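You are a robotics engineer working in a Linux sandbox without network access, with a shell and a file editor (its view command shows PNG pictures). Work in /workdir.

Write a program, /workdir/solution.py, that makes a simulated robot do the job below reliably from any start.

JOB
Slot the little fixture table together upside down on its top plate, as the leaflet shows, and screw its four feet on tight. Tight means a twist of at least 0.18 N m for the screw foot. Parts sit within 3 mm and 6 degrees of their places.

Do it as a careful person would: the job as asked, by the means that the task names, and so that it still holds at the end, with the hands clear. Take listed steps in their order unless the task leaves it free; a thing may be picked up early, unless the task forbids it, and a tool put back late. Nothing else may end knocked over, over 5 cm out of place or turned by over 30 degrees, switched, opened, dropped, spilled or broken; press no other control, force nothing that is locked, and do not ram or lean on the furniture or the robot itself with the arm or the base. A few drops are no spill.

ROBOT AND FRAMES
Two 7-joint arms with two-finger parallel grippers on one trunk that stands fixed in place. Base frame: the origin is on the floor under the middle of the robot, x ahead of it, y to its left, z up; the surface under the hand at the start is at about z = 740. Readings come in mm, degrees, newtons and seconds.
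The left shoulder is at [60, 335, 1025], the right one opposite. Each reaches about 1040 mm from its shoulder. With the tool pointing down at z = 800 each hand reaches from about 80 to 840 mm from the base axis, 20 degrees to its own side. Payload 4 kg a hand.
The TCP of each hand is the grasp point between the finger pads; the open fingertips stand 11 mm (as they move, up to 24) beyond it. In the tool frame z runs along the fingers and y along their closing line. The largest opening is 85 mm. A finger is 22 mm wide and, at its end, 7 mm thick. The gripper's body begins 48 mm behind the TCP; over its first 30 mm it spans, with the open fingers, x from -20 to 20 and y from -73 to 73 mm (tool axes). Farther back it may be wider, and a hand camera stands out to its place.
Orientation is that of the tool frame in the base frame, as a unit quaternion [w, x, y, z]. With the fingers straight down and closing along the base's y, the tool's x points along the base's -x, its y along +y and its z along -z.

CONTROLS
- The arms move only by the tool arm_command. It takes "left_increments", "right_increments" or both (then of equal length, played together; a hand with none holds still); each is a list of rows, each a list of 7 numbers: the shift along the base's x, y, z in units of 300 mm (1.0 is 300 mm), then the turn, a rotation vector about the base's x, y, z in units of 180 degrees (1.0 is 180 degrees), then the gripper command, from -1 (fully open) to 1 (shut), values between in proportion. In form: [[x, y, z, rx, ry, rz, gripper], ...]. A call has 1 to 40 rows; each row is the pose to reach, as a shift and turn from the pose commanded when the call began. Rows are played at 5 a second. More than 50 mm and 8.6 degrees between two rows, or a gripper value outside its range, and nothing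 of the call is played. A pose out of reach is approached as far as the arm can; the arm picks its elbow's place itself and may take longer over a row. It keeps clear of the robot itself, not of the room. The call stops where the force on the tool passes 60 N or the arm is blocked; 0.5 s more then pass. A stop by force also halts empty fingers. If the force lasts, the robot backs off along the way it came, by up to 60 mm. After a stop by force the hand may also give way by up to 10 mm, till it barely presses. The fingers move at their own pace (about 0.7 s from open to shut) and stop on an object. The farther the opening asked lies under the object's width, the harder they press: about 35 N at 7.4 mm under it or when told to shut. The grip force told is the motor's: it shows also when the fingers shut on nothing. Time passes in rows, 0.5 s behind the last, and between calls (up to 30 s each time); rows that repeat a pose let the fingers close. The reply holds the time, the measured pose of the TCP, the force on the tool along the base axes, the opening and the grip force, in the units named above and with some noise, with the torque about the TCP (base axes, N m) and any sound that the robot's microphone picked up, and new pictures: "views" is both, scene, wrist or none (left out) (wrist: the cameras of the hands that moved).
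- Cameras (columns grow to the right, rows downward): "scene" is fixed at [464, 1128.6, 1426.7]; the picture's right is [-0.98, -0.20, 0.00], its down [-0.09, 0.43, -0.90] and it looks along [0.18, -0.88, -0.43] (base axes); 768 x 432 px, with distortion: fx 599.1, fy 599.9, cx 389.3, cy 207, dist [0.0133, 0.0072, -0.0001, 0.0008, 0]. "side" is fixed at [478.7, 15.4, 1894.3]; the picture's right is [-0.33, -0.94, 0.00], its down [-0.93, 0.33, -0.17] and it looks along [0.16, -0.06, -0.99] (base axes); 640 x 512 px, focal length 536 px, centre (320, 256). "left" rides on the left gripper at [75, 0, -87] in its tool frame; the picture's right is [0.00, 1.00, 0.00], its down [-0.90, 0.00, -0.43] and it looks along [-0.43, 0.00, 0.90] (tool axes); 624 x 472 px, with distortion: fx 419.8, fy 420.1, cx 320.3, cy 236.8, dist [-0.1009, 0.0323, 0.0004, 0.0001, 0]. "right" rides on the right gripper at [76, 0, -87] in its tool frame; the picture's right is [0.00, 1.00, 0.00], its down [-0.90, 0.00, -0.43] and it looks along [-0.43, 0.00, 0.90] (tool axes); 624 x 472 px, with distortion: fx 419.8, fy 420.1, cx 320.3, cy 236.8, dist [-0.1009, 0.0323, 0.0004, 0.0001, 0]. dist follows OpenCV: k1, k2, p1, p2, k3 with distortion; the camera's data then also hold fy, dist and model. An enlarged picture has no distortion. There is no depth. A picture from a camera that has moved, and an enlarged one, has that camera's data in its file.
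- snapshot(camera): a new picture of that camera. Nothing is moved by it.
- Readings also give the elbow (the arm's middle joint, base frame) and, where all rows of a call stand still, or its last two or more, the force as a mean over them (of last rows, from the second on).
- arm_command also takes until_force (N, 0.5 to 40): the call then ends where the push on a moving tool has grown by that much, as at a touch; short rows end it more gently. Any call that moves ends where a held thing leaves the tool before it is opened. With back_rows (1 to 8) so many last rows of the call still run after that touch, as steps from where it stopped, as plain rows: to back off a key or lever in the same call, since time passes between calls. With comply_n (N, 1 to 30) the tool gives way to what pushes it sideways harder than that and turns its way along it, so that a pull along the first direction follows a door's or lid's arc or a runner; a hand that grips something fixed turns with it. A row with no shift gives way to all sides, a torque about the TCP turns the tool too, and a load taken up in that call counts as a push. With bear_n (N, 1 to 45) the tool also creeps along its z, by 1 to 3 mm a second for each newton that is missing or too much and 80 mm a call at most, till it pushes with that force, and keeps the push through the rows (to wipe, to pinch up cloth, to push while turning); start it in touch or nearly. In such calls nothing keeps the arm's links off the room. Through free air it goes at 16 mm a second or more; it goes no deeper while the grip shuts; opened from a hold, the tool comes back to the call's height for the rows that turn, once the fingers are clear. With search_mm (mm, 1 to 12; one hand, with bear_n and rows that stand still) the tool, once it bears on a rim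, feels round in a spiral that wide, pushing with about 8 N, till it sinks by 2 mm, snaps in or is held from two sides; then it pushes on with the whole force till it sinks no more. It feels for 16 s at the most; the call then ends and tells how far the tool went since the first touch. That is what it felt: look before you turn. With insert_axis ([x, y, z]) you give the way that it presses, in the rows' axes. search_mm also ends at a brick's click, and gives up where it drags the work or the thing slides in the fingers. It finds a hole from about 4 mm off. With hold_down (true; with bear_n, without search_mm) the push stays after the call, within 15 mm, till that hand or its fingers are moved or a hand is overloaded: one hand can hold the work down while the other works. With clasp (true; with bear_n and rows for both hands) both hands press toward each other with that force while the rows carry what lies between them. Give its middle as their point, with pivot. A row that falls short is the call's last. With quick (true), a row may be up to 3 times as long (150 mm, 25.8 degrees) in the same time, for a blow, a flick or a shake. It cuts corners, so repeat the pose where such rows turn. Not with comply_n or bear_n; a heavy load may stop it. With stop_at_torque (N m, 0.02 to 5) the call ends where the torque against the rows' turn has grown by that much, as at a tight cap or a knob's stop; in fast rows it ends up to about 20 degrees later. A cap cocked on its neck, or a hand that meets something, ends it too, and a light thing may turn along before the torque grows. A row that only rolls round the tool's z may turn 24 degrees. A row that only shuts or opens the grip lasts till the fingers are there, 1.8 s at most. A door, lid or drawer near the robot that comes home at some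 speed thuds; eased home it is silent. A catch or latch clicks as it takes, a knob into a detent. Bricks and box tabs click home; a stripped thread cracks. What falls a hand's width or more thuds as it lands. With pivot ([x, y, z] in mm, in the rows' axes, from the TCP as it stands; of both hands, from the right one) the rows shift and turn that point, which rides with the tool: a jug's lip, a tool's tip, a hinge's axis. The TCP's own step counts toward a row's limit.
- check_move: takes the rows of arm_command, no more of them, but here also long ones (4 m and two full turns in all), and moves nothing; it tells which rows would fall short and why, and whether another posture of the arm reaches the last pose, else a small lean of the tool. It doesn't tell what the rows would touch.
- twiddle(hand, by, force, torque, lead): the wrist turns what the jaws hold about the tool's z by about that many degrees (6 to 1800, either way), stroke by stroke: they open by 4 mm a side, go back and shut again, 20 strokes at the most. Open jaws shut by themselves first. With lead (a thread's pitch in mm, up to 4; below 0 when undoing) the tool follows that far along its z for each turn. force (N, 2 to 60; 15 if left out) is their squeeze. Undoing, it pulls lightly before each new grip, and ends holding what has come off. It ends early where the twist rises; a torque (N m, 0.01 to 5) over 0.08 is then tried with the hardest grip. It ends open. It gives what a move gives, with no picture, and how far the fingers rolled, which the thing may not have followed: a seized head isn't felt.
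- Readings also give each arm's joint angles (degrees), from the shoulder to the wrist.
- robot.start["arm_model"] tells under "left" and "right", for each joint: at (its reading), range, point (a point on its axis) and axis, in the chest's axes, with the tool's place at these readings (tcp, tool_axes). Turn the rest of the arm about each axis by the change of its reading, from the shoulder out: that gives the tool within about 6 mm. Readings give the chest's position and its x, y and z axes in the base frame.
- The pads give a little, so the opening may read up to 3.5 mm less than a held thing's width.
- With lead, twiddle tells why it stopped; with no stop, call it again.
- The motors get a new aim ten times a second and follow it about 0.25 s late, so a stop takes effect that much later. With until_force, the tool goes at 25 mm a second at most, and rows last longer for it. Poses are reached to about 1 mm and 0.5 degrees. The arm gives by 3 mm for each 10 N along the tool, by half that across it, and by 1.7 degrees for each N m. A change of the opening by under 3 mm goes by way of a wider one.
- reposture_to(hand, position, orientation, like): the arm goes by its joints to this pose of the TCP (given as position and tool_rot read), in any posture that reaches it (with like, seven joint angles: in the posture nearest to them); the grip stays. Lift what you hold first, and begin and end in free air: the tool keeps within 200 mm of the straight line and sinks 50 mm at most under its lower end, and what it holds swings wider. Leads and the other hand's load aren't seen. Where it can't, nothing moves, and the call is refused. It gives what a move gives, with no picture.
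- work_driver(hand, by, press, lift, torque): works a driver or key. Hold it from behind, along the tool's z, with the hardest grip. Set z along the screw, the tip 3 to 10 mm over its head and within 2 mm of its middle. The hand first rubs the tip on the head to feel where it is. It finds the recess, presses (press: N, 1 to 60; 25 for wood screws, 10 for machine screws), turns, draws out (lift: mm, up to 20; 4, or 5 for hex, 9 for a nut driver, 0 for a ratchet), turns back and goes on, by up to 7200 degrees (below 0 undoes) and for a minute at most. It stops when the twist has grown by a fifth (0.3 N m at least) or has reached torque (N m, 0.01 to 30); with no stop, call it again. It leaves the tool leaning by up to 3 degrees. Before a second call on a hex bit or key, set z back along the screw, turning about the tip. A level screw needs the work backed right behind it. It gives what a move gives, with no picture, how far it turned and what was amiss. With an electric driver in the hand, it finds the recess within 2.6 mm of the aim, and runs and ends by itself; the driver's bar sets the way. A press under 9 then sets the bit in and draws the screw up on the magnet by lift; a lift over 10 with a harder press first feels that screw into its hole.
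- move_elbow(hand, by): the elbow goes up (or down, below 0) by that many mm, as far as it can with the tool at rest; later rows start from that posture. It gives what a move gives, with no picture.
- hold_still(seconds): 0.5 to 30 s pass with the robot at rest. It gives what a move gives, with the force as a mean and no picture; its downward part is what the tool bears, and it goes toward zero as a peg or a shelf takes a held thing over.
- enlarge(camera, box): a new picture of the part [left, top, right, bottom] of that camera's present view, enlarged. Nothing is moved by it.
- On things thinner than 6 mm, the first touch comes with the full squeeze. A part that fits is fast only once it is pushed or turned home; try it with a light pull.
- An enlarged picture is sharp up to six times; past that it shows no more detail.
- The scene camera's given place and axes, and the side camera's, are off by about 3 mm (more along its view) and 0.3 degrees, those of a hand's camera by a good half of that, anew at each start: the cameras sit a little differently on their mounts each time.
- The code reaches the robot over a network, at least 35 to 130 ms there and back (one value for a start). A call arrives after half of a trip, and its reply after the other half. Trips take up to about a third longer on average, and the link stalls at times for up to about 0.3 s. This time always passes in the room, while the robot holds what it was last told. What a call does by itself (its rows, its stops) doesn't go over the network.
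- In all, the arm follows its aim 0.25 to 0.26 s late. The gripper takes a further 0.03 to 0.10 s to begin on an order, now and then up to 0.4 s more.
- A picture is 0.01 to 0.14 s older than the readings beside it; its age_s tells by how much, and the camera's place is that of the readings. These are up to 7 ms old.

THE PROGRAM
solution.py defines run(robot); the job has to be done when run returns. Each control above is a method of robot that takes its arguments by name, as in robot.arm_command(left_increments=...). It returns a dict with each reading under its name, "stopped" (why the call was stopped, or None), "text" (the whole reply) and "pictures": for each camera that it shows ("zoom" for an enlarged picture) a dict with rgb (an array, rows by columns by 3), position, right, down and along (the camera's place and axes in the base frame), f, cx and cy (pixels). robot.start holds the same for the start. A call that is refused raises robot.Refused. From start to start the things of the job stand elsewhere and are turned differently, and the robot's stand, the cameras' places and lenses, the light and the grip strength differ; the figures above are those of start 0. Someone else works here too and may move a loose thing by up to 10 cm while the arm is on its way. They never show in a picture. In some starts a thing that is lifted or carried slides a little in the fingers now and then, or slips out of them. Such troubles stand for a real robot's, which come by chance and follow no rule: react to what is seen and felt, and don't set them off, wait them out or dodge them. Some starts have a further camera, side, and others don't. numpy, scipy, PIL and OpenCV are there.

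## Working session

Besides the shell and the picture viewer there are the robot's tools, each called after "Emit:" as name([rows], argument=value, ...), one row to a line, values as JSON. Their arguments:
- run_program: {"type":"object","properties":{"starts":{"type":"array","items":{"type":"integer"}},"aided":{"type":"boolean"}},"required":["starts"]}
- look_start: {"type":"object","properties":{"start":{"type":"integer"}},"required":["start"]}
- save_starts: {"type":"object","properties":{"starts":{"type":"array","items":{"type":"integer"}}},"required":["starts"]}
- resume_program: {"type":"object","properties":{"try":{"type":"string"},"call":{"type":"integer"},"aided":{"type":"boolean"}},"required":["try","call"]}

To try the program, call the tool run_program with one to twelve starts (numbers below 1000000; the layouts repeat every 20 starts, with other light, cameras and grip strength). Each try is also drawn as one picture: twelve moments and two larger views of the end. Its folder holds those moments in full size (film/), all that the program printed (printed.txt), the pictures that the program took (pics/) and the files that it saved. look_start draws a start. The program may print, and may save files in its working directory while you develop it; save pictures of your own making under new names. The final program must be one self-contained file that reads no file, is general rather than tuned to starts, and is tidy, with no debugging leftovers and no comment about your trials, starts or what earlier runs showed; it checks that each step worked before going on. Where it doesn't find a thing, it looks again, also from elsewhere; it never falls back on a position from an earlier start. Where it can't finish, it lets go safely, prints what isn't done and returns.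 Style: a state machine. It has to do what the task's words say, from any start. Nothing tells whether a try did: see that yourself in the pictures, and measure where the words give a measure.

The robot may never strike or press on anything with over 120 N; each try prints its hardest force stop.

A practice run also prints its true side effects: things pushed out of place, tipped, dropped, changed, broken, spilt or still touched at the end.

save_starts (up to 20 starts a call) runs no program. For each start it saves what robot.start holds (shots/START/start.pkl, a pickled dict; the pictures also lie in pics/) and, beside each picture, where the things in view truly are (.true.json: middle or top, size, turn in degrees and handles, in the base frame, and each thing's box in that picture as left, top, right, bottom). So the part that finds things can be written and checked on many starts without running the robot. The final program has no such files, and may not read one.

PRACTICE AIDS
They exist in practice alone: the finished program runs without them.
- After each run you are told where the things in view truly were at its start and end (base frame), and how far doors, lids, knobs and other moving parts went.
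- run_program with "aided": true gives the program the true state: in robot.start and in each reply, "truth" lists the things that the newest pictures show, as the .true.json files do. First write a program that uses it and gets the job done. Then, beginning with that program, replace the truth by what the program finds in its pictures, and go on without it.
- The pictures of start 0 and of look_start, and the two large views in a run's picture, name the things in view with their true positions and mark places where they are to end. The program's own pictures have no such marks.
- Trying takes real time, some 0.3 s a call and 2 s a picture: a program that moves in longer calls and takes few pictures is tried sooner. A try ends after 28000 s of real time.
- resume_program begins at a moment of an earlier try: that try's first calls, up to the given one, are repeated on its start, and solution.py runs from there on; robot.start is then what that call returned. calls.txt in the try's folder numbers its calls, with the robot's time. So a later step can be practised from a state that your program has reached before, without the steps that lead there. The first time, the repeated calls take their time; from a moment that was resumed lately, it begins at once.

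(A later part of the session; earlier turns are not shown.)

```bash
cd /workdir && sed -n 420,540p src/60_job.py; cat src/55_moves.py
```

```text
        if not self.bench.is_seated(self.seat, self.side_pictures(arm, part)):
            self.bench.filled -= {self.seat}
            self.bench.loose.append(part)
            raise Setback(f"the {part.shape.name} did not stay in its seat")
        return self.choose

    def start_thread(self):
        """Set the foot on its stud and give it the first stroke."""
        arm, bench = self.carrier, self.bench
        entry = HANDLING[FOOT].entry
        for attempt in range(MOST_ATTEMPTS):
            places = np.array([SEATS[self.seat].pose @ turn(Z, yaw) for yaw in range(0, 360, 10)])
            place = places[wound_back(arm, bench.plate @ places @ inverse(arm.held.pose))]
            tool = self.line_up(arm, place, [TURNING_HAND])
            goal = bench.plate @ place
            arm.move(raised(tool, entry + 3), raised(tool, entry - 8), pace=2.5, until_force=5)
            if attempt:
                arm.play([arm.aim] * 2, bear_n=5, search_mm=3)
                arm.aim = arm.pose
            arm.play(stroke(raised(arm.aim, -3), goal[:3, 3], STROKE), stop_at_torque=0.15)
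            self.measure_hold(arm, self.side_pictures(arm, arm.load))
            off = step_between(goal, arm.load.pose)
            if length(off[:2]) < 3 and off[2] < entry - 2:
                bench.filled |= {self.seat}
                self.slack_foot = self.seat
                arm.let_go()
                return self.tighten
            arm.lift(HOVER)
            arm.trim()
        raise Setback("the screw foot does not take on its stud")

    def tighten(self):
        """Screw the foot down, stroke by stroke, till it is tight."""
        foot = Thing(FOOT, self.bench.plate @ SEATS[self.slack_foot].pose)
        self.trouble_spot = foot.middle
        tools = np.array([foot.pose @ shift(z=finger_reach(34) - 4) @ turn(Z, yaw) @ DOWN for yaw in range(0, 360, 10)])
        arm = min(self.arms, key=lambda each: each.strain(tools).min() + length(each.aim[:3, 3] - foot.middle) / 30)
        start = tools[wound_back(arm, tools)]
        self.mover.travel(arm, arm.within_reach(start @ BACKED_OFF), 46)
        start = start @ turn(Z, -STROKE / 2 - arm.roll)
        if arm.move(raised(start, 25), start, pace=6, until_force=9):
            raise Setback("the hand met something on its way to the screw foot")
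        self.mover.watch(arm, foot, [Thing(TURNING_HAND, start)])
        for _ in range(MOST_STROKES):
            arm.grip(0)
            if arm.width < 28:
                break
            if arm.play(stroke(start, foot.middle, STROKE), stop_at_torque=0.12) and self.pull_tight(arm):
                break
            arm.opening = 46
            turned = heading(inverse(start @ turn(Z, STROKE / 2)) @ arm.aim) + STROKE / 2
            arm.play([arm.aim] + stroke(start, foot.middle, turned)[::-1])
        tight = arm.reading("torque")[2] > TIGHT
        arm.grip(52)
        arm.lift(50)
        if not (tight and self.bench.is_seated(self.slack_foot, self.side_pictures(arm, foot))):
            raise Setback("the screw foot has not come down tight")
        self.slack_foot = None
        return self.choose

    @staticmethod
    def pull_tight(arm):
        """Turn on by small steps; tells whether the twist has reached and kept its measure."""
        firm = 0
        for _ in range(18):
            arm.play([arm.aim @ turn(Z, 0.6 if firm else 3.0)] * 3)
            firm = firm + 1 if arm.reading("torque")[2] > TIGHT else 0
            if firm == 2:
                return True
        return False

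    # ------------------------------------------------------------ setbacks and the end

    def recover(self):
        """Get the hands clear after a setback; then go on with the part in the hand, or look again."""
        self.view_is_stale = True
        self.fumbles += 1
        for arm in self.arms:
            arm.trim()
            if arm.opening == 0 and not arm.held:
                self.trouble_spot = np.r_[arm.pose[:2, 3], BENCH_HEIGHT + 20]
                arm.grip(min(arm.width + 18, WIDEST))
            if not arm.held and clearance(arm.skin(), arm.pose, self.mover.obstacles(arm))[0] < 10:
                arm.move(arm.within_reach(arm.aim @ BACKED_OFF), pace=12)
        arm = self.carrier
        if arm is None:
            return self.survey if self.setbacks < MOST_SETBACKS else self.finish
        if self.fumbles >= MOST_ATTEMPTS:
            return self.lay_down
        if clearance(arm.skin(), arm.pose, self.bench.obstacles())[0] < 10:
            arm.lift(45)
        self.planner = self.planner.anew()
        return self.deliver

    def lay_down(self):
        """With no better way left, lower the part where it is till it touches, and let go."""
        arm = self.carrier
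        self.trouble_spot = np.r_[arm.pose[:2, 3], BENCH_HEIGHT + 20]
        arm.move(arm.within_reach(raised(arm.aim, BENCH_HEIGHT - arm.aim[2, 3])), pace=5, until_force=5)
        arm.let_go()
        return self.survey

    def finish(self):
        """Leave the hands empty and clear of the work."""
        if self.carrier:
            self.lay_down()
        for arm in self.arms:
            self.mover.park(arm)


def run(robot):
    Job(robot).run()


# ---------------------------------------------------------------- moving and looking over the bench

TRAVEL_LEVELS = (0, 850, 890, 930, 980, 1040, 1100)
SWEEP = ((600, 520, 3), (590, 310, 3), (620, 100, 3), (820, 100, 18), (820, 310, 18), (820, 520, 18))
ROUND = ((110, 0, 330), (35, 35, 230), (-35, 12, 330), (-110, 35, 270))
SIGHTS = np.array([turn(Z, way) @ turn(Y, lean) @ turn(Z, roll - way) for lean in (2, 12, 24, 35, 46)
                   for way in range(0, 360, 30) for roll in range(0, 360, 20)])
SIDE_SIGHTS = np.array([[turn(Z, way) @ turn(Y, lean) @ turn(Z, roll) for roll in range(0, 360, 20)]
                        for lean in (52, 60, 68) for way in range(0, 360, 12)])
EASY_JOINTS = np.array([-38.0, 12.0, -14.0, 96.0, 3.0, 73.0, 24.0])


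class Mover:
    """Takes the hands round the things on the bench and round each other."""

    def __init__(self, arms, bench):
        self.arms = arms
        self.bench = bench
        self.sweeps = 0

    def obstacles(self, arm):
        return self.bench.obstacles() + list(filter(None, [arm.other.hand, arm.other.forearm, arm.other.load]))

    @staticmethod
    def clear_way(arm, goal, obstacles):
        """Stations of the lowest way to the goal that keeps off the obstacles, or None."""
        skin = arm.skin()
        ends = clearance(skin, [arm.aim, goal], obstacles)
        for margin, detour, level in itertools.product((22, 8), ([], [arm.rest]), TRAVEL_LEVELS):
            up, over = (arm.within_reach(raised(pose, max(0, level - pose[2, 3]))) for pose in (arm.aim, goal))
            stations = [up, *detour, over, goal]
            poses = np.array([arm.within_reach(pose) for pose in arm.route(stations, 20.0)])
            away = length(poses[:, None, :3, 3] - [arm.aim[:3, 3], goal[:3, 3]])
            wanted = np.minimum((ends - 3 + 0.2 * away).min(axis=1), margin)
            bends = arm.posture(np.array([arm.aim, *poses]))[1]
            if bends.min() >= min(margin, *bends[[0, -1]] - 3) and np.all(clearance(skin, poses, obstacles) > wanted):
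                return stations
        return None

    def follow_way(self, arm, goal):
        """Go a clear way to the goal, piece by piece with the elbow up; tells whether the hand got there."""
        way = self.clear_way(arm, goal, self.obstacles(arm))
        if way is None:
            return False
        poses = arm.route([*map(arm.within_reach, arm.route(way, 30.0 if arm.held else 44.0)), goal, goal])
        for piece in np.array_split(poses, len(poses) // 12 + 1):
            arm.raise_elbow()
            if not arm.can_play(piece):
                return False
            arm.play(piece)
        arm.trim(0.5)
        return True

    def try_travel(self, arm, goal, opening=None, other_stays=False):
        """Take the hand and its load to the goal, if it can be done; an empty other hand makes room."""
        other_yields = not (other_stays or arm.other.held)
        if opening is not None:
            arm.opening = opening
        if other_yields:
            way = self.clear_way(arm, goal, self.bench.obstacles()) or [goal]
            if clearance(arm.skin(), arm.route(way), [arm.other.hand, arm.other.forearm], 60.0).min() < 40:
                self.park(arm.other)
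        if not arm.twisted or length(step_between(arm.aim, goal)) < 100:
            if self.follow_way(arm, goal) or other_yields and self.park(arm.other) and self.follow_way(arm, goal):
                return True
        self.unwind(arm)
        if self.follow_way(arm, goal):
            return True
        arm.dead_ends.append(goal)
        return False

    def travel(self, arm, goal, opening=None):
        if not self.try_travel(arm, goal, opening):
            raise Setback(f"the {arm.name} hand has no clear way")

    def unwind(self, arm):
        """Bring the arm back to an easy posture, high over the bench and by its joints in short steps."""
        arm.raise_elbow()
        arm.lift(max(0, TRAVEL_LEVELS[-2] - arm.aim[2, 3]))
        change = EASY_JOINTS - arm.joints
        shares = np.linspace(0, 1, 3 * int(abs(change).max() / 60 + 1) + 1)[:, None]
        ways = [arm.joints + change * shares ** np.repeat(lags, (4, 3)) for lags in ((1, 1), (0.5, 2), (2, 0.5))]
        gaps = [clearance(arm.skin(), list(map(arm.pose_at, way[1:])), self.obstacles(arm), 60.0).min() for way in ways]
        if max(gaps) > 15:
            for joints in ways[np.argmax(gaps)][3::3]:
                arm.reposture(joints)

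    def park(self, arm):
        """Take the hand to its place of rest; tells whether it is there."""
        return length(step_between(arm.aim, arm.rest)) < 10 or self.try_travel(arm, arm.rest, other_stays=True)

    def take_viewpoint(self, arm, poses, costs, obstacles, other_stays=False):
        """Take the open hand to the cheapest of the poses that it can get to; tells whether there is one."""
        for _ in range(4):
            viewpoint = next((poses[index] for index in cheapest(costs + arm.strain(poses), 400)
                              if clearance(hand_skin(WIDEST), poses[index], obstacles)[0] > 25), None)
            if viewpoint is not None and self.try_travel(arm, viewpoint, WIDEST, other_stays):
                return True
        return False

    def sweep(self):
        """Pictures of the whole bench from above, from somewhat other places each time."""
        pictures, offset = [], [-50 * np.sin(2 * self.sweeps), 90 * np.sin(1.3 * self.sweeps), 0]
        self.sweeps += 1
        for arm in self.arms:
            for x, y, lean in SWEEP:
                target = np.add([x, y * arm.side, BENCH_HEIGHT], offset)
                if self.try_travel(arm, arm.within_reach(arm.sighting(target, 440, turn(Y, -lean))), WIDEST):
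                    pictures.append(arm.picture())
        return pictures

    def look(self, arm, target, views=ROUND):
        """Pictures of the target, from views given as (the wrist's roll, lean, distance)."""
        pictures = []
        for roll, lean, distance in views:
            poses = arm.sighting(target, distance, SIGHTS)
            costs = abs(arm.posture(poses)[2] - roll) / 10 + abs(angle_between(SIGHTS[:, :3, 2], Z) - lean) / 5
            if self.take_viewpoint(arm, poses, costs, self.bench.obstacles()):
                pictures.append(arm.picture())
        return pictures

    def nearer_arm(self, point):
        return min(self.arms, key=lambda arm: length(point - arm.shoulder))

    def watch(self, worker, part, keep_out=()):
        """Bring the other hand's camera to where it sees, from the side, the part at the worker's hand."""
        watcher, ways = worker.other, SIDE_SIGHTS[:, 0, :3, 2]
        poses = watcher.sighting(part.middle, 280, SIDE_SIGHTS)
        edges, screens = carry(part.pose, part.shape.edges[::7, 0]), [worker.hand, *self.bench.things()]
        hidden = [np.any([thing.hides(part.middle + 280 * way, edges) for thing in screens], axis=0).mean()
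                  if way[1] * watcher.side > 0.2 else np.inf for way in ways]
        if part.shape is FOOT:
            insight = length(np.cross(ways, unit(carry(worker.pose, worker.mount[:3, 3]) - part.middle)))
        else:
            insight = abs(ways @ worker.pose[:3, 1])
        costs = 10 * np.array(hidden) - 8 * np.minimum(insight, 0.65)
        costs = costs[:, None] + length(poses[..., :3, 3] - watcher.aim[:3, 3]) / 300
        if not self.take_viewpoint(watcher, poses, costs, self.obstacles(watcher) + list(keep_out), True):
            raise Setback(f"the {part.shape.name} cannot be seen from the side")
```

```bash
cd /workdir && cat src/30_arm.py
```

```text
# ---------------------------------------------------------------- the arms

UPPER_ARM, FOREARM, WRIST_TO_TCP = 420.8, 314.4, 309.5
LONGEST_STRETCH = 727.0
ROW_UNITS = np.array([300.0, 300.0, 300.0, 180.0, 180.0, 180.0])
CAMERA_SQUINT = turn(Y, 19)
FOREARM_SHAPE = Shape("forearm", [], [peg(48, -45, FOREARM + 45)])


class Setback(Exception):
    """A step went otherwise than meant; the job looks round and takes it up again."""


class Rig:
    """The robot with its newest readings."""

    def __init__(self, robot):
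        self.robot = robot
        self.readings = robot.start
        self.arms = (Arm(self, "left"), Arm(self, "right"))

    def call(self, control, **arguments):
        """Run a control that gives readings; tells why it was stopped, or None."""
        try:
            self.readings = getattr(self.robot, control)(**arguments)
        except self.robot.Refused as refusal:
            raise Setback(f"{control} was refused: {refusal}") from None
        return self.readings["stopped"]

    def play(self, routes, **options):
        """Play each arm's poses as rows; tells why the arms stopped, or None."""
        for first in range(0, max(map(len, routes.values())), 40):
            parts = {arm: poses[first:first + 40] for arm, poses in routes.items()}
            stopped = self.call("arm_command", **options,
                                **{f"{arm.name}_increments": arm.rows(part) for arm, part in parts.items()})
            for arm, part in parts.items():
                arm.follow_aim(part[-1], stopped)
            for arm in self.arms:
                arm.check_load()
            if stopped and not options:
                raise Setback(f"a free move was stopped: {stopped}")
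            if stopped:
                return stopped
        return None


class Arm:
    """One arm: its readings, its load, its reach, its moves and its camera."""

    def __init__(self, rig, name):
        self.rig = rig
        self.name = name
        self.side = 1 if name == "left" else -1
        self.model = rig.readings["arm_model"][name]
        self.chest = shift(*rig.readings["chest position"])
        self.shoulder = carry(self.chest, self.model["point"][1])
        self.dead_ends = []
        self.rest = shift(400, 500 * self.side, 1000) @ turn(Z, 180) @ DOWN
        self.opening = WIDEST
        self.aim = self.pose
        self.held = self.grasp = None
        lens = rig.robot.snapshot(camera=name)["pictures"][name]
        camera = shift(*lens["position"])
        camera[:3, :3] = Rotation.from_matrix(np.c_[lens["right"], lens["down"], lens["along"]]).as_matrix()
        self.lens = lens
        self.mount = inverse(self.pose) @ camera
        self.wood = WOOD_RGB

    def reading(self, what):
        return np.array(self.rig.readings[f"{self.name}_{what}"], float)

    @property
    def other(self):
        return self.rig.arms[self.side > 0]

    @property
    def pose(self):
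        pose = shift(*self.reading("position"))
        pose[:3, :3] = Rotation.from_quat(np.roll(self.reading("tool_rot"), -1)).as_matrix()
        return pose

    @property
    def width(self):
        return float(self.reading("grip_width"))

    @property
    def joints(self):
        return self.reading("joint angles")

    @property
    def roll(self):
        """The last joint's angle, counted so that it grows as the tool turns about its z."""
        return self.side * self.joints[6]

    @property
    def twisted(self):
        """Whether the wrist is about straight, bent over backward or rolled near to its end."""
        return self.joints[5] < 5 or abs(self.roll) > 130

    @property
    def hand(self):
        return Thing(hand_shape(self.width), self.pose)

    @property
    def forearm(self):
        wrist = carry(self.pose, -WRIST_TO_TCP * Z)
        return Thing(FOREARM_SHAPE, shift(*wrist) @ turn(swing_between(Z, self.reading("elbow") - wrist)))

    @property
    def swivel(self):
        """How far the elbow has swung outward from its highest place."""
        span, upper_arm = self.forearm.middle - self.shoulder, self.reading("elbow") - self.shoulder
        out = unit(np.cross(Z, span))
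        return np.degrees(np.arctan2(self.side * upper_arm @ out, upper_arm @ np.cross(unit(span), out)))

    @property
    def load(self):
        """The held part in the base frame; held has it in the tool's frame."""
        return self.held and Thing(self.held.shape, self.pose @ self.held.pose)

    def check_load(self):
        if self.held and self.width < self.grasp.width / 2:
            name, self.held = self.held.shape.name, None
            raise Setback(f"the {name} slipped out of the {self.name} hand")

    def skin(self):
        """Points round the hand and its load, in the tool's frame."""
        if self.held:
            return np.r_[hand_skin(self.grasp.width), carry(self.held.pose, self.held.shape.skin())]
        return hand_skin(round(self.opening))

    def pose_at(self, joints):
        """The tool's pose at these joint angles."""
        pose, tool = self.chest, shift(*self.model["tcp"])
        tool[:3, :3] = np.transpose(self.model["tool_axes"])
        for point, axis, angle in zip(np.array(self.model["point"]), self.model["axis"], joints - self.model["at"]):
            pose = pose @ shift(*point) @ turn(axis, angle) @ shift(*-point)
        return pose @ tool

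    def posture(self, poses):
        """About how the arm stands at these poses: shoulder to wrist, the wrist's bend and its roll."""
        span = poses[..., :3, 3] - WRIST_TO_TCP * poses[..., :3, 2] - self.shoulder
        stretch = np.clip(length(span), 200, UPPER_ARM + FOREARM - 1)[..., None]
        ahead = (UPPER_ARM ** 2 - FOREARM ** 2 + stretch ** 2) / (2 * stretch)
        out = unit(np.cross(Z, span))
        elbow_way = 0.96 * np.cross(unit(span), out) + 0.28 * self.side * out
        forearm = (stretch - ahead) * unit(span) - np.sqrt(UPPER_ARM ** 2 - ahead ** 2) * elbow_way
        x, y, z = np.moveaxis(np.einsum("...i,...ij->...j", forearm, poses[..., :3, :3]), -1, 0)
        return length(span), np.degrees(np.arctan2(np.hypot(x, y), z)), -np.degrees(np.arctan2(y, x))

    def strain(self, poses):
        """How awkward each pose is for the arm; infinite where it is out of reach."""
        stretch, bend, roll = self.posture(poses)
        wrist = poses[..., :2, 3] - WRIST_TO_TCP * poses[..., :2, 2]
        excesses = ((stretch - 705) / 20, (440 - stretch) / 60, (430 - length(wrist)) / 15,
                    (-self.side * wrist[..., 1] - 60) / 15, (48 - bend) / 8, (bend - 100) / 8,
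                    abs(roll) / 200, (abs(roll) - 95) / 20)
        reached = (stretch > 320) & (stretch < LONGEST_STRETCH) & (bend > 24) & (bend < 110) & (abs(roll) < 140)
        failures = sum((length(poses[..., :3, 3] - end[:3, 3]) < 70) * (poses[..., :3, 2] @ end[:3, 2] > 0.93)
                       for end in self.dead_ends)
        return np.where(reached, np.maximum(excesses, 0).sum(axis=0) + 15 * failures, np.inf)

    def within_reach(self, pose):
        """The pose, leaned about the TCP by as much as the arm needs to get there."""
        axis = unit(np.cross(pose[:3, 2], pose[:3, 3] - self.shoulder))
        for lean in range(60):
            leaned = nudged(pose, np.r_[0, 0, 0, lean * axis])
            stretch, bend, _ = self.posture(leaned)
            if stretch < LONGEST_STRETCH + 4 and bend < 114:
                break
        return leaned

    def route(self, stations, pace=45.0):
        """Rows' poses from the aim through the stations, rolling the way round that the wrist allows."""
        start, roll, poses = self.aim, self.roll, []
        for end in stations:
            swing = swing_between(start[:3, 2], end[:3, 2])
            twist = heading(inverse(turn(swing) @ start) @ end)
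            if abs(twist) > 20:
                wanted = self.posture(end)[2] - roll
                twist = wanted + wrapped(twist - wanted)
            step = np.r_[end[:3, 3] - start[:3, 3], swing]
            count = int(max(length(step[:3]) / pace, np.hypot(length(swing), twist) / min(7.5, pace))) + 1
            poses += [nudged(start, step * k / count) @ turn(Z, twist * k / count) for k in range(1, count + 1)]
            start, roll = end, self.posture(end)[2]
        return poses

    def rows(self, poses):
        grip = float(np.clip(1 - 2 * self.opening / WIDEST, -1, 1))
        return [[*(step_between(self.aim, pose) / ROW_UNITS).tolist(), grip] for pose in poses]

    def follow_aim(self, end, stopped):
        """Keep track of the commanded pose, from which the next rows count."""
        text = self.rig.readings["text"]
        if stopped and "row's line" in text:
            step, got = step_between(self.aim, end), step_between(self.aim, self.pose)
            self.aim = nudged(self.aim, step * (got @ step) / max(step @ step, 1e-9))
        elif stopped or "out of reach" in text:
            self.aim = self.pose
        else:
            self.aim = end

    def play(self, poses, **options):
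        return self.rig.play({self: list(poses)}, **options)

    def move(self, *stations, pace=45.0, **options):
        poses = self.route(stations, pace)
        return self.play(poses + poses[-1:], **options)

    def can_play(self, poses):
        reply = self.rig.robot.check_move(**{f"{self.name}_increments": self.rows(poses)})
        return "fall short" not in reply["text"]

    def raise_elbow(self):
        """Bring the elbow up again if it has drifted far to one side."""
        if not -24 < self.swivel < np.clip(self.joints[5], 28, 55):
            self.follow_aim(self.aim, self.rig.call("move_elbow", hand=self.name, by=300))

    def reposture(self, joints):
        pose = self.pose_at(joints)
        self.rig.call("reposture_to", hand=self.name, position=pose[:3, 3].tolist(), like=joints.tolist(),
                      orientation=np.roll(Rotation.from_matrix(pose[:3, :3]).as_quat(), 1).tolist())
        self.aim = self.pose
        self.check_load()

    def trim(self, share=1.0):
        """In free air, count what the hand hangs beside its aim as part of the aim."""
        self.aim = nudged(self.aim, share * step_between(self.aim, self.pose))

    def grip(self, opening):
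        self.opening = opening
        self.play([self.aim] * 2)

    def lift(self, height):
        self.move(self.within_reach(raised(self.aim, height)), pace=12)

    def let_go(self):
        """Open the hand and draw it back along its fingers."""
        self.held = None
        self.grip(self.grasp.opening)
        self.move(self.within_reach(self.aim @ BACKED_OFF), pace=15)
        self.trim()

    def sighting(self, target, distance, turns):
        """The tool's poses at which its camera looks at the target from the z of each turn."""
        poses = turns @ turn(Z, 180) @ DOWN @ CAMERA_SQUINT
        poses[..., :3, 3] = target + distance * turns[..., :3, 2] - poses[..., :3, :3] @ self.mount[:3, 3]
        return poses

    def picture(self, subject=None):
        """A picture from the hand's camera: all of its view, or enlarged round the subject's points."""
        size = np.array(self.lens["rgb"].shape[1::-1])
        middle, half = size / 2, size / 2
        if subject is not None:
            local = carry(inverse(self.pose @ self.mount), subject)
            pixels = local[:, :2] / np.maximum(local[:, 2:], 1) * self.lens["f"] + [self.lens["cx"], self.lens["cy"]]
            pixels = np.clip(pixels, 0, size)
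            half = half * np.clip(np.max(np.ptp(pixels, axis=0) / size), 0.18, 1.0)
            middle = np.clip((pixels.min(axis=0) + pixels.max(axis=0)) / 2, half, size - half)
        box = np.rint(np.r_[middle - half, middle + half]).astype(int).tolist()
        return Picture(self.rig.robot.enlarge(camera=self.name, box=box)["pictures"]["zoom"], self)
```

```bash
cd /workdir && cat src/40_bench.py
```

```text
# ---------------------------------------------------------------- what lies on the bench

CELL = 4.0
MAP_X, MAP_Y = np.arange(380, 1120, CELL), np.arange(-780, 781, CELL)
MAP = np.stack(np.meshgrid(MAP_X, MAP_Y, [BENCH_HEIGHT], indexing="ij"), axis=-1)[:, :, 0]
SURE, PLAIN = 0.45, 0.66
MISPLACEMENTS = grid_of_steps(np.diag([8, 8, 9, 0, 0, 0.5])[[0, 1, 2, 5]], (17, 17, 5, 3))


def cell_of(points):
    """The index of each point's cell in a flattened map."""
    rows, columns = np.moveaxis(np.rint((points[..., :2] - MAP[0, 0, :2]) / CELL).astype(np.int32), -1, 0)
    return np.clip(rows, 0, len(MAP_X) - 1) * len(MAP_Y) + np.clip(columns, 0, len(MAP_Y) - 1)


def cell_steps(offsets):
    """By how much each offset changes the index in a flattened map."""
    return np.trunc(offsets[:, :2] / CELL).astype(np.int32) @ [len(MAP_Y), 1]


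def relief(things):
    """A map of how high the things stand."""
    heights = np.full(MAP.shape[:2], BENCH_HEIGHT, np.float32)
    for thing in things:
        points = carry(thing.pose, thing.shape.skin(0.7 * CELL))
        np.maximum.at(heights.ravel(), cell_of(points), points[:, 2].astype(np.float32))
    return heights


def resting_poses(shape, cells, heights):
    """For each way of lying: the poses at which the shape comes to rest with its middle over the cells."""
    probes = shape.skin(12.0)
    for turns in shape.ways_to_lie:
        lows = np.empty((len(turns), len(cells)), np.float32)
        for low, points in zip(lows, carry(turns, probes)):
            points = points[np.argsort(points[:, 2])]
            steps, lowest = np.unique(cell_steps(points), return_index=True)
            low[:] = (heights.take(steps[:, None] + cells, mode="clip") - points[lowest, 2:]).max(axis=0)
        resting = turns.astype(np.float32)[lows.argmin(axis=0)]
        resting[:, :3, 3] = np.c_[MAP.reshape(-1, 3)[cells, :2], lows.min(axis=0)]
        yield resting[resting[:, 2, 3] < BENCH_HEIGHT + 125]


def judge(shape, pose, pictures, others, freedom=FREE):
    """Fit the shape; gives the pose and how well edges and colours bear it out.

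    In a single view the colours count for little, since the parts shine and mirror the ground.
    """
    views = [picture for picture in pictures if picture.colour_at(carry(pose, shape.spine)).max() != HIDDEN]
    pose, support = fit(shape, pose, views or pictures, others, freedom, (4.0, 3.0, 2.0, 1.2, 0.8))
    share = colour_share(pictures, carry(pose, shape.spine), shape.colours, -1)
    return pose, support * min(1.0, share + (0.2 if len(pictures) > 1 else 0.8))


def judge_nearby(shape, pose, pictures, others, span):
    """Judge the shape at its best place within the span round the pose, at the same height and tilt."""
    spin = [1, 1, 1, 1, 1, shape is not FOOT or abs(pose[2, 2]) < 0.95]
    slid = slide_onto(shape, pose, pictures, others, flat_steps(span, 500 / max(shape.high[0], 50)) * spin)
    return max((judge(shape, guess, pictures, others, FLAT * spin) for guess in (pose, slid)), key=lambda each: each[1])


def polished(shape, pose, score, pictures, others):
    """The pose and its score, bettered if need be by fits from poses strewn round it."""
    spans = np.r_[3, 3, 3, 230 / length(np.cross(np.eye(3), shape.high))]
    for step in np.random.default_rng(0).normal(size=(60, 6)):
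        if score < PLAIN + 0.06:
            pose, score = max((pose, score), judge(shape, nudged(pose, step @ in_axes(pose, spans)), pictures, others),
                              key=lambda each: each[1])
    return pose, score


def levelled(shape, pose, score, pictures, others):
    """The pose squarely on the ground under it, unless the pictures speak for its tilt."""
    up = pose[:3, np.argmax(abs(pose[2, :3]))]
    up = up * np.sign(up[2])
    level = nudged(pose, np.r_[0, 0, 0, swing_between(up, Z)])
    ground = relief(others).ravel()[cell_of(pose[:3, 3])]
    level = raised(level, ground - carry(level, shape.skin())[:, 2].min())
    level, level_score = judge_nearby(shape, level, pictures, others, 8.0)
    return level if level_score > score - 0.05 else pose


def hub_evidence(pose, pictures):
    """How much the pictures speak for a foot's bright hub on the side where this pose has it."""
    hub, knurl = carry(pose, FOOT.spine * 0.53 - 9 * Z), carry(pose, FOOT.spine)
    return sum(picture.brightness_at(hub) - picture.brightness_at(knurl) - 0.3 for picture in pictures
               if angle_between(picture.eye - pose[:3, 3], pose[:3, 2]) > 82 and picture.shows(hub).all())


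def right_way_round(shape, pose, score, pictures, others):
    """The pose and its score, turned over where the pictures speak for that."""
    turned, turned_score = judge(shape, pose @ turn(X, 180), pictures, others)
    if shape is FOOT:
        better = hub_evidence(turned, pictures) > hub_evidence(pose, pictures)
    elif shape is BAR:
        better = turned[2, 2] > 0
    else:
        better = turned_score > score and turned[2, 2] > -0.6
    return (turned, turned_score) if better else (pose, score)


def seen_edges(picture, things):
    """The points of the things' edges that the picture should show, and how well it shows each."""
    points, support = [np.zeros((0, 3))], [[]]
    for thing in things:
        others = [other for other in things if other is not thing]
        _, offsets, strengths = picture.nearest_edges(thing, others, 1.0)
        points.append(carry(thing.pose, picture.edges_shown(thing, others)[:, 0]))
        support.append(strengths * (abs(offsets) < 1.2))
    return np.concatenate(points), np.concatenate(support)


def opacity(thing, pictures, backdrops):
    """1 where the edges behind the thing are hidden as they should be, less where they show through."""
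    through = np.concatenate([support[thing.hides(picture.eye, points)]
                              for picture, (points, support) in zip(pictures, backdrops)])
    return min(1.0, 1 - 1.5 * np.sum(through - 0.35) / (len(through) + 40))


def steadiness(thing, others):
    """1 where the thing is borne up on all sides of its middle, less where it would fall."""
    points = carry(thing.pose, thing.shape.skin(4.0))
    props = [BENCH_TOP] + [other for other in others if other.shape is not LEAFLET]
    touching = points[np.min([prop.distance(points, 7.0) for prop in props], axis=0) < 6, :2].astype(np.float32)
    steady = len(touching) and cv2.pointPolygonTest(cv2.convexHull(touching), thing.middle[:2].tolist(), True) > -4
    return 1.0 if steady else 0.8


def search(shape, pictures, others, area, wanted=1):
    """Up to so many things of this shape, lying anyhow in the area of the map."""
    heights = relief(others)
    ground = np.dstack([MAP[..., :2], heights])
    coloured = np.any([colour_share(pictures, ground + lift * Z, shape.colours) > 0.7 for lift in range(3, 60, 7)], 0)
    cells = np.flatnonzero(area & ndimage.binary_dilation(coloured, iterations=3 if shape is FOOT else 1))
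    poses = best_poses(shape, resting_poses(shape, cells, heights), pictures, 14 + 8 * wanted)
    backdrops = [seen_edges(picture, others) for picture in pictures]

    def best_apart(judged, count, least):
        things = [(Thing(shape, pose), score) for pose, score in judged]
        merits = [score * opacity(thing, pictures, backdrops) * steadiness(thing, others) for thing, score in things]
        taken = []
        for merit, (thing, score) in sorted(zip(merits, things), key=lambda each: -each[0]):
            if len(taken) < count and merit > least and clearance(shape.spine, thing.pose, others + taken)[0] > -1:
                taken.append(thing)
                yield thing.pose, score, merit

    likely = best_apart([judge(shape, pose, pictures, others) for pose in poses], wanted + 2, 0.3)
    bettered = [polished(shape, pose, score, pictures, others) for pose, score, _ in likely]
    found = []
    for pose, score, merit in best_apart(bettered, wanted, SURE + 0.06):
        pose = levelled(shape, *right_way_round(shape, pose, score, pictures, others), pictures, others)
        found.append(Thing(shape, pose, merit < PLAIN or angle_between(pose[:3, 2], Z) > 5))
    return found


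def find_board(shape, pictures, others):
    """The likeliest pose of a flat board, from the patch that it makes on the wood, and its edges' support."""
    top = MAP - shape.low[2] * Z
    own, wood = (colour_share(pictures, top, colours).astype(np.float32) for colours in (shape.colours, [WOOD]))
    own[relief(others) > BENCH_HEIGHT] = -1
    ticks = np.arange(-54, 55) * CELL
    around = np.stack(np.meshgrid(ticks, ticks, [0], indexing="ij"), axis=-1)[:, :, 0]
    guesses = []
    for yaw in range(-90, 90, 2):
        out = (np.abs(carry(turn(Z, -yaw), around)) - shape.high)[..., :2].max(axis=-1)
        inside, brim, outside = (np.float32(zone / zone.sum())
                                 for zone in (out < 0, abs(out + 6) < 6, abs(out - 8) < 6))
        scores = sum(cv2.filter2D(share, -1, weights, borderType=cv2.BORDER_CONSTANT)
                     for share, weights in ((own, inside), (wood, 2 * outside - brim - inside)))
        guesses.append((scores.max(), shift(*top.reshape(-1, 3)[scores.argmax()]) @ turn(Z, yaw)))
    pose = slide_onto(shape, max(guesses, key=lambda guess: guess[0])[1], pictures, others, flat_steps(8, 3))
    return fit(shape, pose, pictures, others, FLAT)


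def find_leaflet(pictures, others):
    """The leaflet on its stand, or None."""
    white = colour_share(pictures, MAP + 8 * Z, LEAFLET.colours) > 0.5
    spots = MAP[ndimage.binary_dilation(white, iterations=2) & ~ndimage.binary_erosion(white, iterations=2)]
    poses = np.array([turn(Z, yaw) @ LEAFLET_LEAN for yaw in np.arange(-45, 45, 1.5)])
    poses = np.repeat(poses[:, None], len(spots), axis=1)
    poses[..., :3, 3] += spots
    judged = [judge(LEAFLET, pose, pictures, others, FLAT) for pose in best_poses(LEAFLET, poses, pictures, 4)]
    pose, score = max(judged, key=lambda each: each[1], default=(None, 0.0))
    return Thing(LEAFLET, pose) if score > 0.25 else None


def calibrate(arms, plate, pictures, others):
    """Shift the cameras' mounts so that the pictures agree better on the plate; gives the plate's pose.

    Unknown are the plate's pose, both mounts, and a small error in the tool's pose in each picture.
    """
    mounts = [arm.mount for arm in arms]
    spreads = np.array([[10, 10, 0.3, 0.01, 0.01, 10]] + [[4, 4, 4, 0.5, 0.5, 0.5]] * 2
                       + [[0.3, 0.3, 0.3, 0.1, 0.1, 0.1]] * len(pictures))
    amounts = np.zeros(spreads.size)
    rows, gaps, weights = [], [], []
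    for number, picture in enumerate(pictures):
        seen = slide_onto(PLATE, plate, [picture], others, MISPLACEMENTS)
        seen, support = fit(PLATE, seen, [picture], others, FREE, (2.0, 1.5, 1.0, 1.0))
        levers, offsets, strengths = picture.nearest_edges(Thing(PLATE, seen), others, 1.0)
        row = np.zeros((len(levers), *spreads.shape))
        row[:, 0] = levers
        for unknown, pivot, axes in ((1 + arms.index(picture.arm), picture.eye, picture.tool[:3, :3]),
                                     (3 + number, picture.tool[:3, 3], np.eye(3))):
            swing = levers[:, 3:] + np.radians(np.cross(seen[:3, 3] - pivot, levers[:, :3]))
            row[:, unknown] = -np.c_[levers[:, :3] @ axes, swing @ axes]
        rows.append((row * spreads).reshape(len(levers), spreads.size))
        gaps.append(offsets + levers @ step_between(plate, seen))
        weights.append(strengths * np.clip(4 * support - 2, 0, 1))
    for reach in (8.0, 2.0):
        amounts = settle(*map(np.concatenate, (rows, gaps, weights)), amounts, reach)
    steps = amounts.reshape(spreads.shape) * spreads
    for arm, mount, step in zip(arms, mounts, steps[1:]):
        arm.mount = nudged(mount, step)
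    return nudged(plate, steps[0])


def wood_colour(pictures):
    """The colour in which these pictures of one camera show the bench's wood."""
    rgb = np.concatenate([picture.rgb[::6, ::6].reshape(-1, 3) for picture in pictures]) + np.float32(1)
    red, green, blue = np.log(rgb).T
    warm = (red - blue > 0.22) & (abs(red - green - 0.2) < 0.25) & (green - blue > 0.15)
    return np.median(rgb[warm], axis=0) if warm.any() else WOOD_RGB


def find_rack(shape, pictures, others):
    """A rack, turned so that its combs lie where the pictures show steel; or None."""
    pose, support = find_board(shape, pictures, others)
    if support < 0.2:
        return None
    combs = skin_of(shape.blocks[1:3], 10.0)
    return Thing(shape, max(pose, pose @ turn(Z, 180),
                            key=lambda way: colour_share(pictures, carry(way, combs), STEEL, -1)))


def span_of(things, front, back, aside):
    """The part of the map that the things span together, with these margins."""
    corners = np.concatenate([carry(thing.pose, thing.shape.corners()) for thing in things])[:, :2]
    low, high = corners.min(axis=0) - [front, aside], corners.max(axis=0) + [back, aside]
    return np.all((MAP[..., :2] > low) & (MAP[..., :2] < high), axis=-1)


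def hull_of(area):
    """The area of the map with its bays filled."""
    area = area.astype(np.uint8)
    return cv2.fillConvexPoly(area, cv2.convexHull(cv2.findNonZero(area)), 1) > 0


def rise(part, goal):
    """By how much the part's highest end stands over its place at the goal."""
    return np.max((carry(part.pose, part.shape.spine) - carry(goal, part.shape.spine))[:, 2])


class Bench:
    """What is known to lie where."""

    def __init__(self):
        self.plate = None
        self.filled = frozenset()
        self.fixtures = []
        self.loose = []
        self.mishaps = []
        self.inland = None

    @property
    def table(self):
        return Thing(table_shape(self.filled), self.plate)

    def things(self, without=None):
        table = [] if self.plate is None else [self.table]
        return table + self.fixtures + [part for part in self.loose if part is not without]

    def obstacles(self, without=None):
        return [BENCH_TOP, *self.things(without)]

    def open_seats(self, shape=None):
        return [number for number, seat in enumerate(SEATS)
                if number not in self.filled and shape in (None, seat.shape)]

    def missing(self, shape):
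        return len(self.open_seats(shape)) - sum(part.shape is shape for part in self.loose)

    def follow_table(self, pictures, others=(), guesses=()):
        """Find the table where it was, or else near one of the guesses; tells whether it is there."""
        shape, others = self.table.shape, [*self.loose, *others]
        fits = [fit(shape, self.plate, pictures, others, FLAT)]
        if fits[0][1] < 0.7:
            fits += [fit(shape, slide_onto(shape, guess, pictures, others, flat_steps(9, 4)), pictures, others, FLAT)
                     for guess in (self.plate, *guesses)]
        pose, support = max(fits, key=lambda each: each[1])
        if support > SURE:
            self.plate = pose
        return support > SURE

    def follow_part(self, part, pictures, span=12.0):
        """Find a loose part near where it should be; tells whether it is there."""
        pose, score = judge_nearby(part.shape, part.pose, pictures, self.things(part), span)
        if score > SURE:
            part.pose = pose
        return score > SURE

    def is_seated(self, number, pictures):
        """Whether the pictures show a part well down in this seat."""
        shape, goal = SEATS[number].shape, self.plate @ SEATS[number].pose
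        others = [Thing(table_shape(self.filled - {number}), self.plate), *self.loose]
        pose = slide_onto(shape, goal, pictures, others, np.outer(np.arange(-2, 9, 0.5), np.eye(6)[2]))
        pose, support = fit(shape, pose, pictures, others, in_axes(goal, [0.3, 0.3, 5, 0.3, 5, 0.1]))
        return support > SURE and rise(Thing(shape, pose), goal) < 2.5

    def take_stock(self, pictures):
        """Find the racks, the leaflet and all parts that are not in their seats."""
        guesses, self.loose, self.fixtures = [part for part in self.loose if not part.doubtful], [], []
        for shape in (CROSS_RACK, LONG_RACK):
            self.fixtures += filter(None, [find_rack(shape, pictures, self.things())])
        guesses += [Thing(shape, rack.pose @ pose) for rack in self.fixtures for shape, pose in RACKED[rack.shape]]
        boards = self.things()
        leaflets = list(filter(None, [find_leaflet(pictures, boards)]))
        self.fixtures += leaflets
        for part in guesses:
            if (self.missing(part.shape) and self.follow_part(part, pictures, 5.0)
                    and clearance(part.shape.spine, part.pose, self.loose)[0] > 0):
                self.loose.append(part)
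        covered = (colour_share(pictures, MAP, [WOOD]) > 0.4) | (relief(self.things()) > BENCH_HEIGHT)
        covered = ndimage.binary_fill_holes(ndimage.binary_closing(covered, iterations=8))
        self.inland = CELL * ndimage.distance_transform_edt(covered & span_of(boards, 125, 260, 220))
        area = hull_of(self.inland > 0) & (relief(leaflets) == BENCH_HEIGHT)
        for shape in filter(self.missing, HANDLING):
            self.loose += search(shape, pictures, self.things(), area, self.missing(shape))

    def free_rests(self, shape, obstacles):
        """For each way of setting the part down: the poses on even ground with room round them."""
        ground = self.inland > 25
        heights = np.where(ground, relief(obstacles), 0)
        low, high = ndimage.minimum_filter(heights, 7), ndimage.maximum_filter(heights, 7)
        cells = cell_of(MAP[::4, ::4][ground[::4, ::4]])
        for rest in HANDLING[shape].rests:
            bottom, top = np.percentile(carry(rest, shape.skin())[:, 2], [0, 100])
            around = ndimage.maximum_filter(heights, 2 * int((28 + 0.4 * (top - bottom)) / CELL) + 1)
            poses = []
            for yaw in range(0, 360, 15):
                way = turn(Z, yaw) @ rest
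                under = cells + np.unique(cell_steps(carry(way, shape.skin(12.0))))[:, None]
                floor = low.take(under, mode="clip").min(axis=0)
                free = ((abs(floor - BENCH_HEIGHT) < 15) & (high.take(under, mode="clip").max(axis=0) < floor + 1)
                        & (around.take(under, mode="clip").max(axis=0) < floor + 21))
                spots = np.c_[MAP.reshape(-1, 3)[cells[free], :2], floor[free] - bottom]
                poses += [shift(*spot) @ way for spot in spots]
            yield np.reshape(poses, (-1, 4, 4))
```

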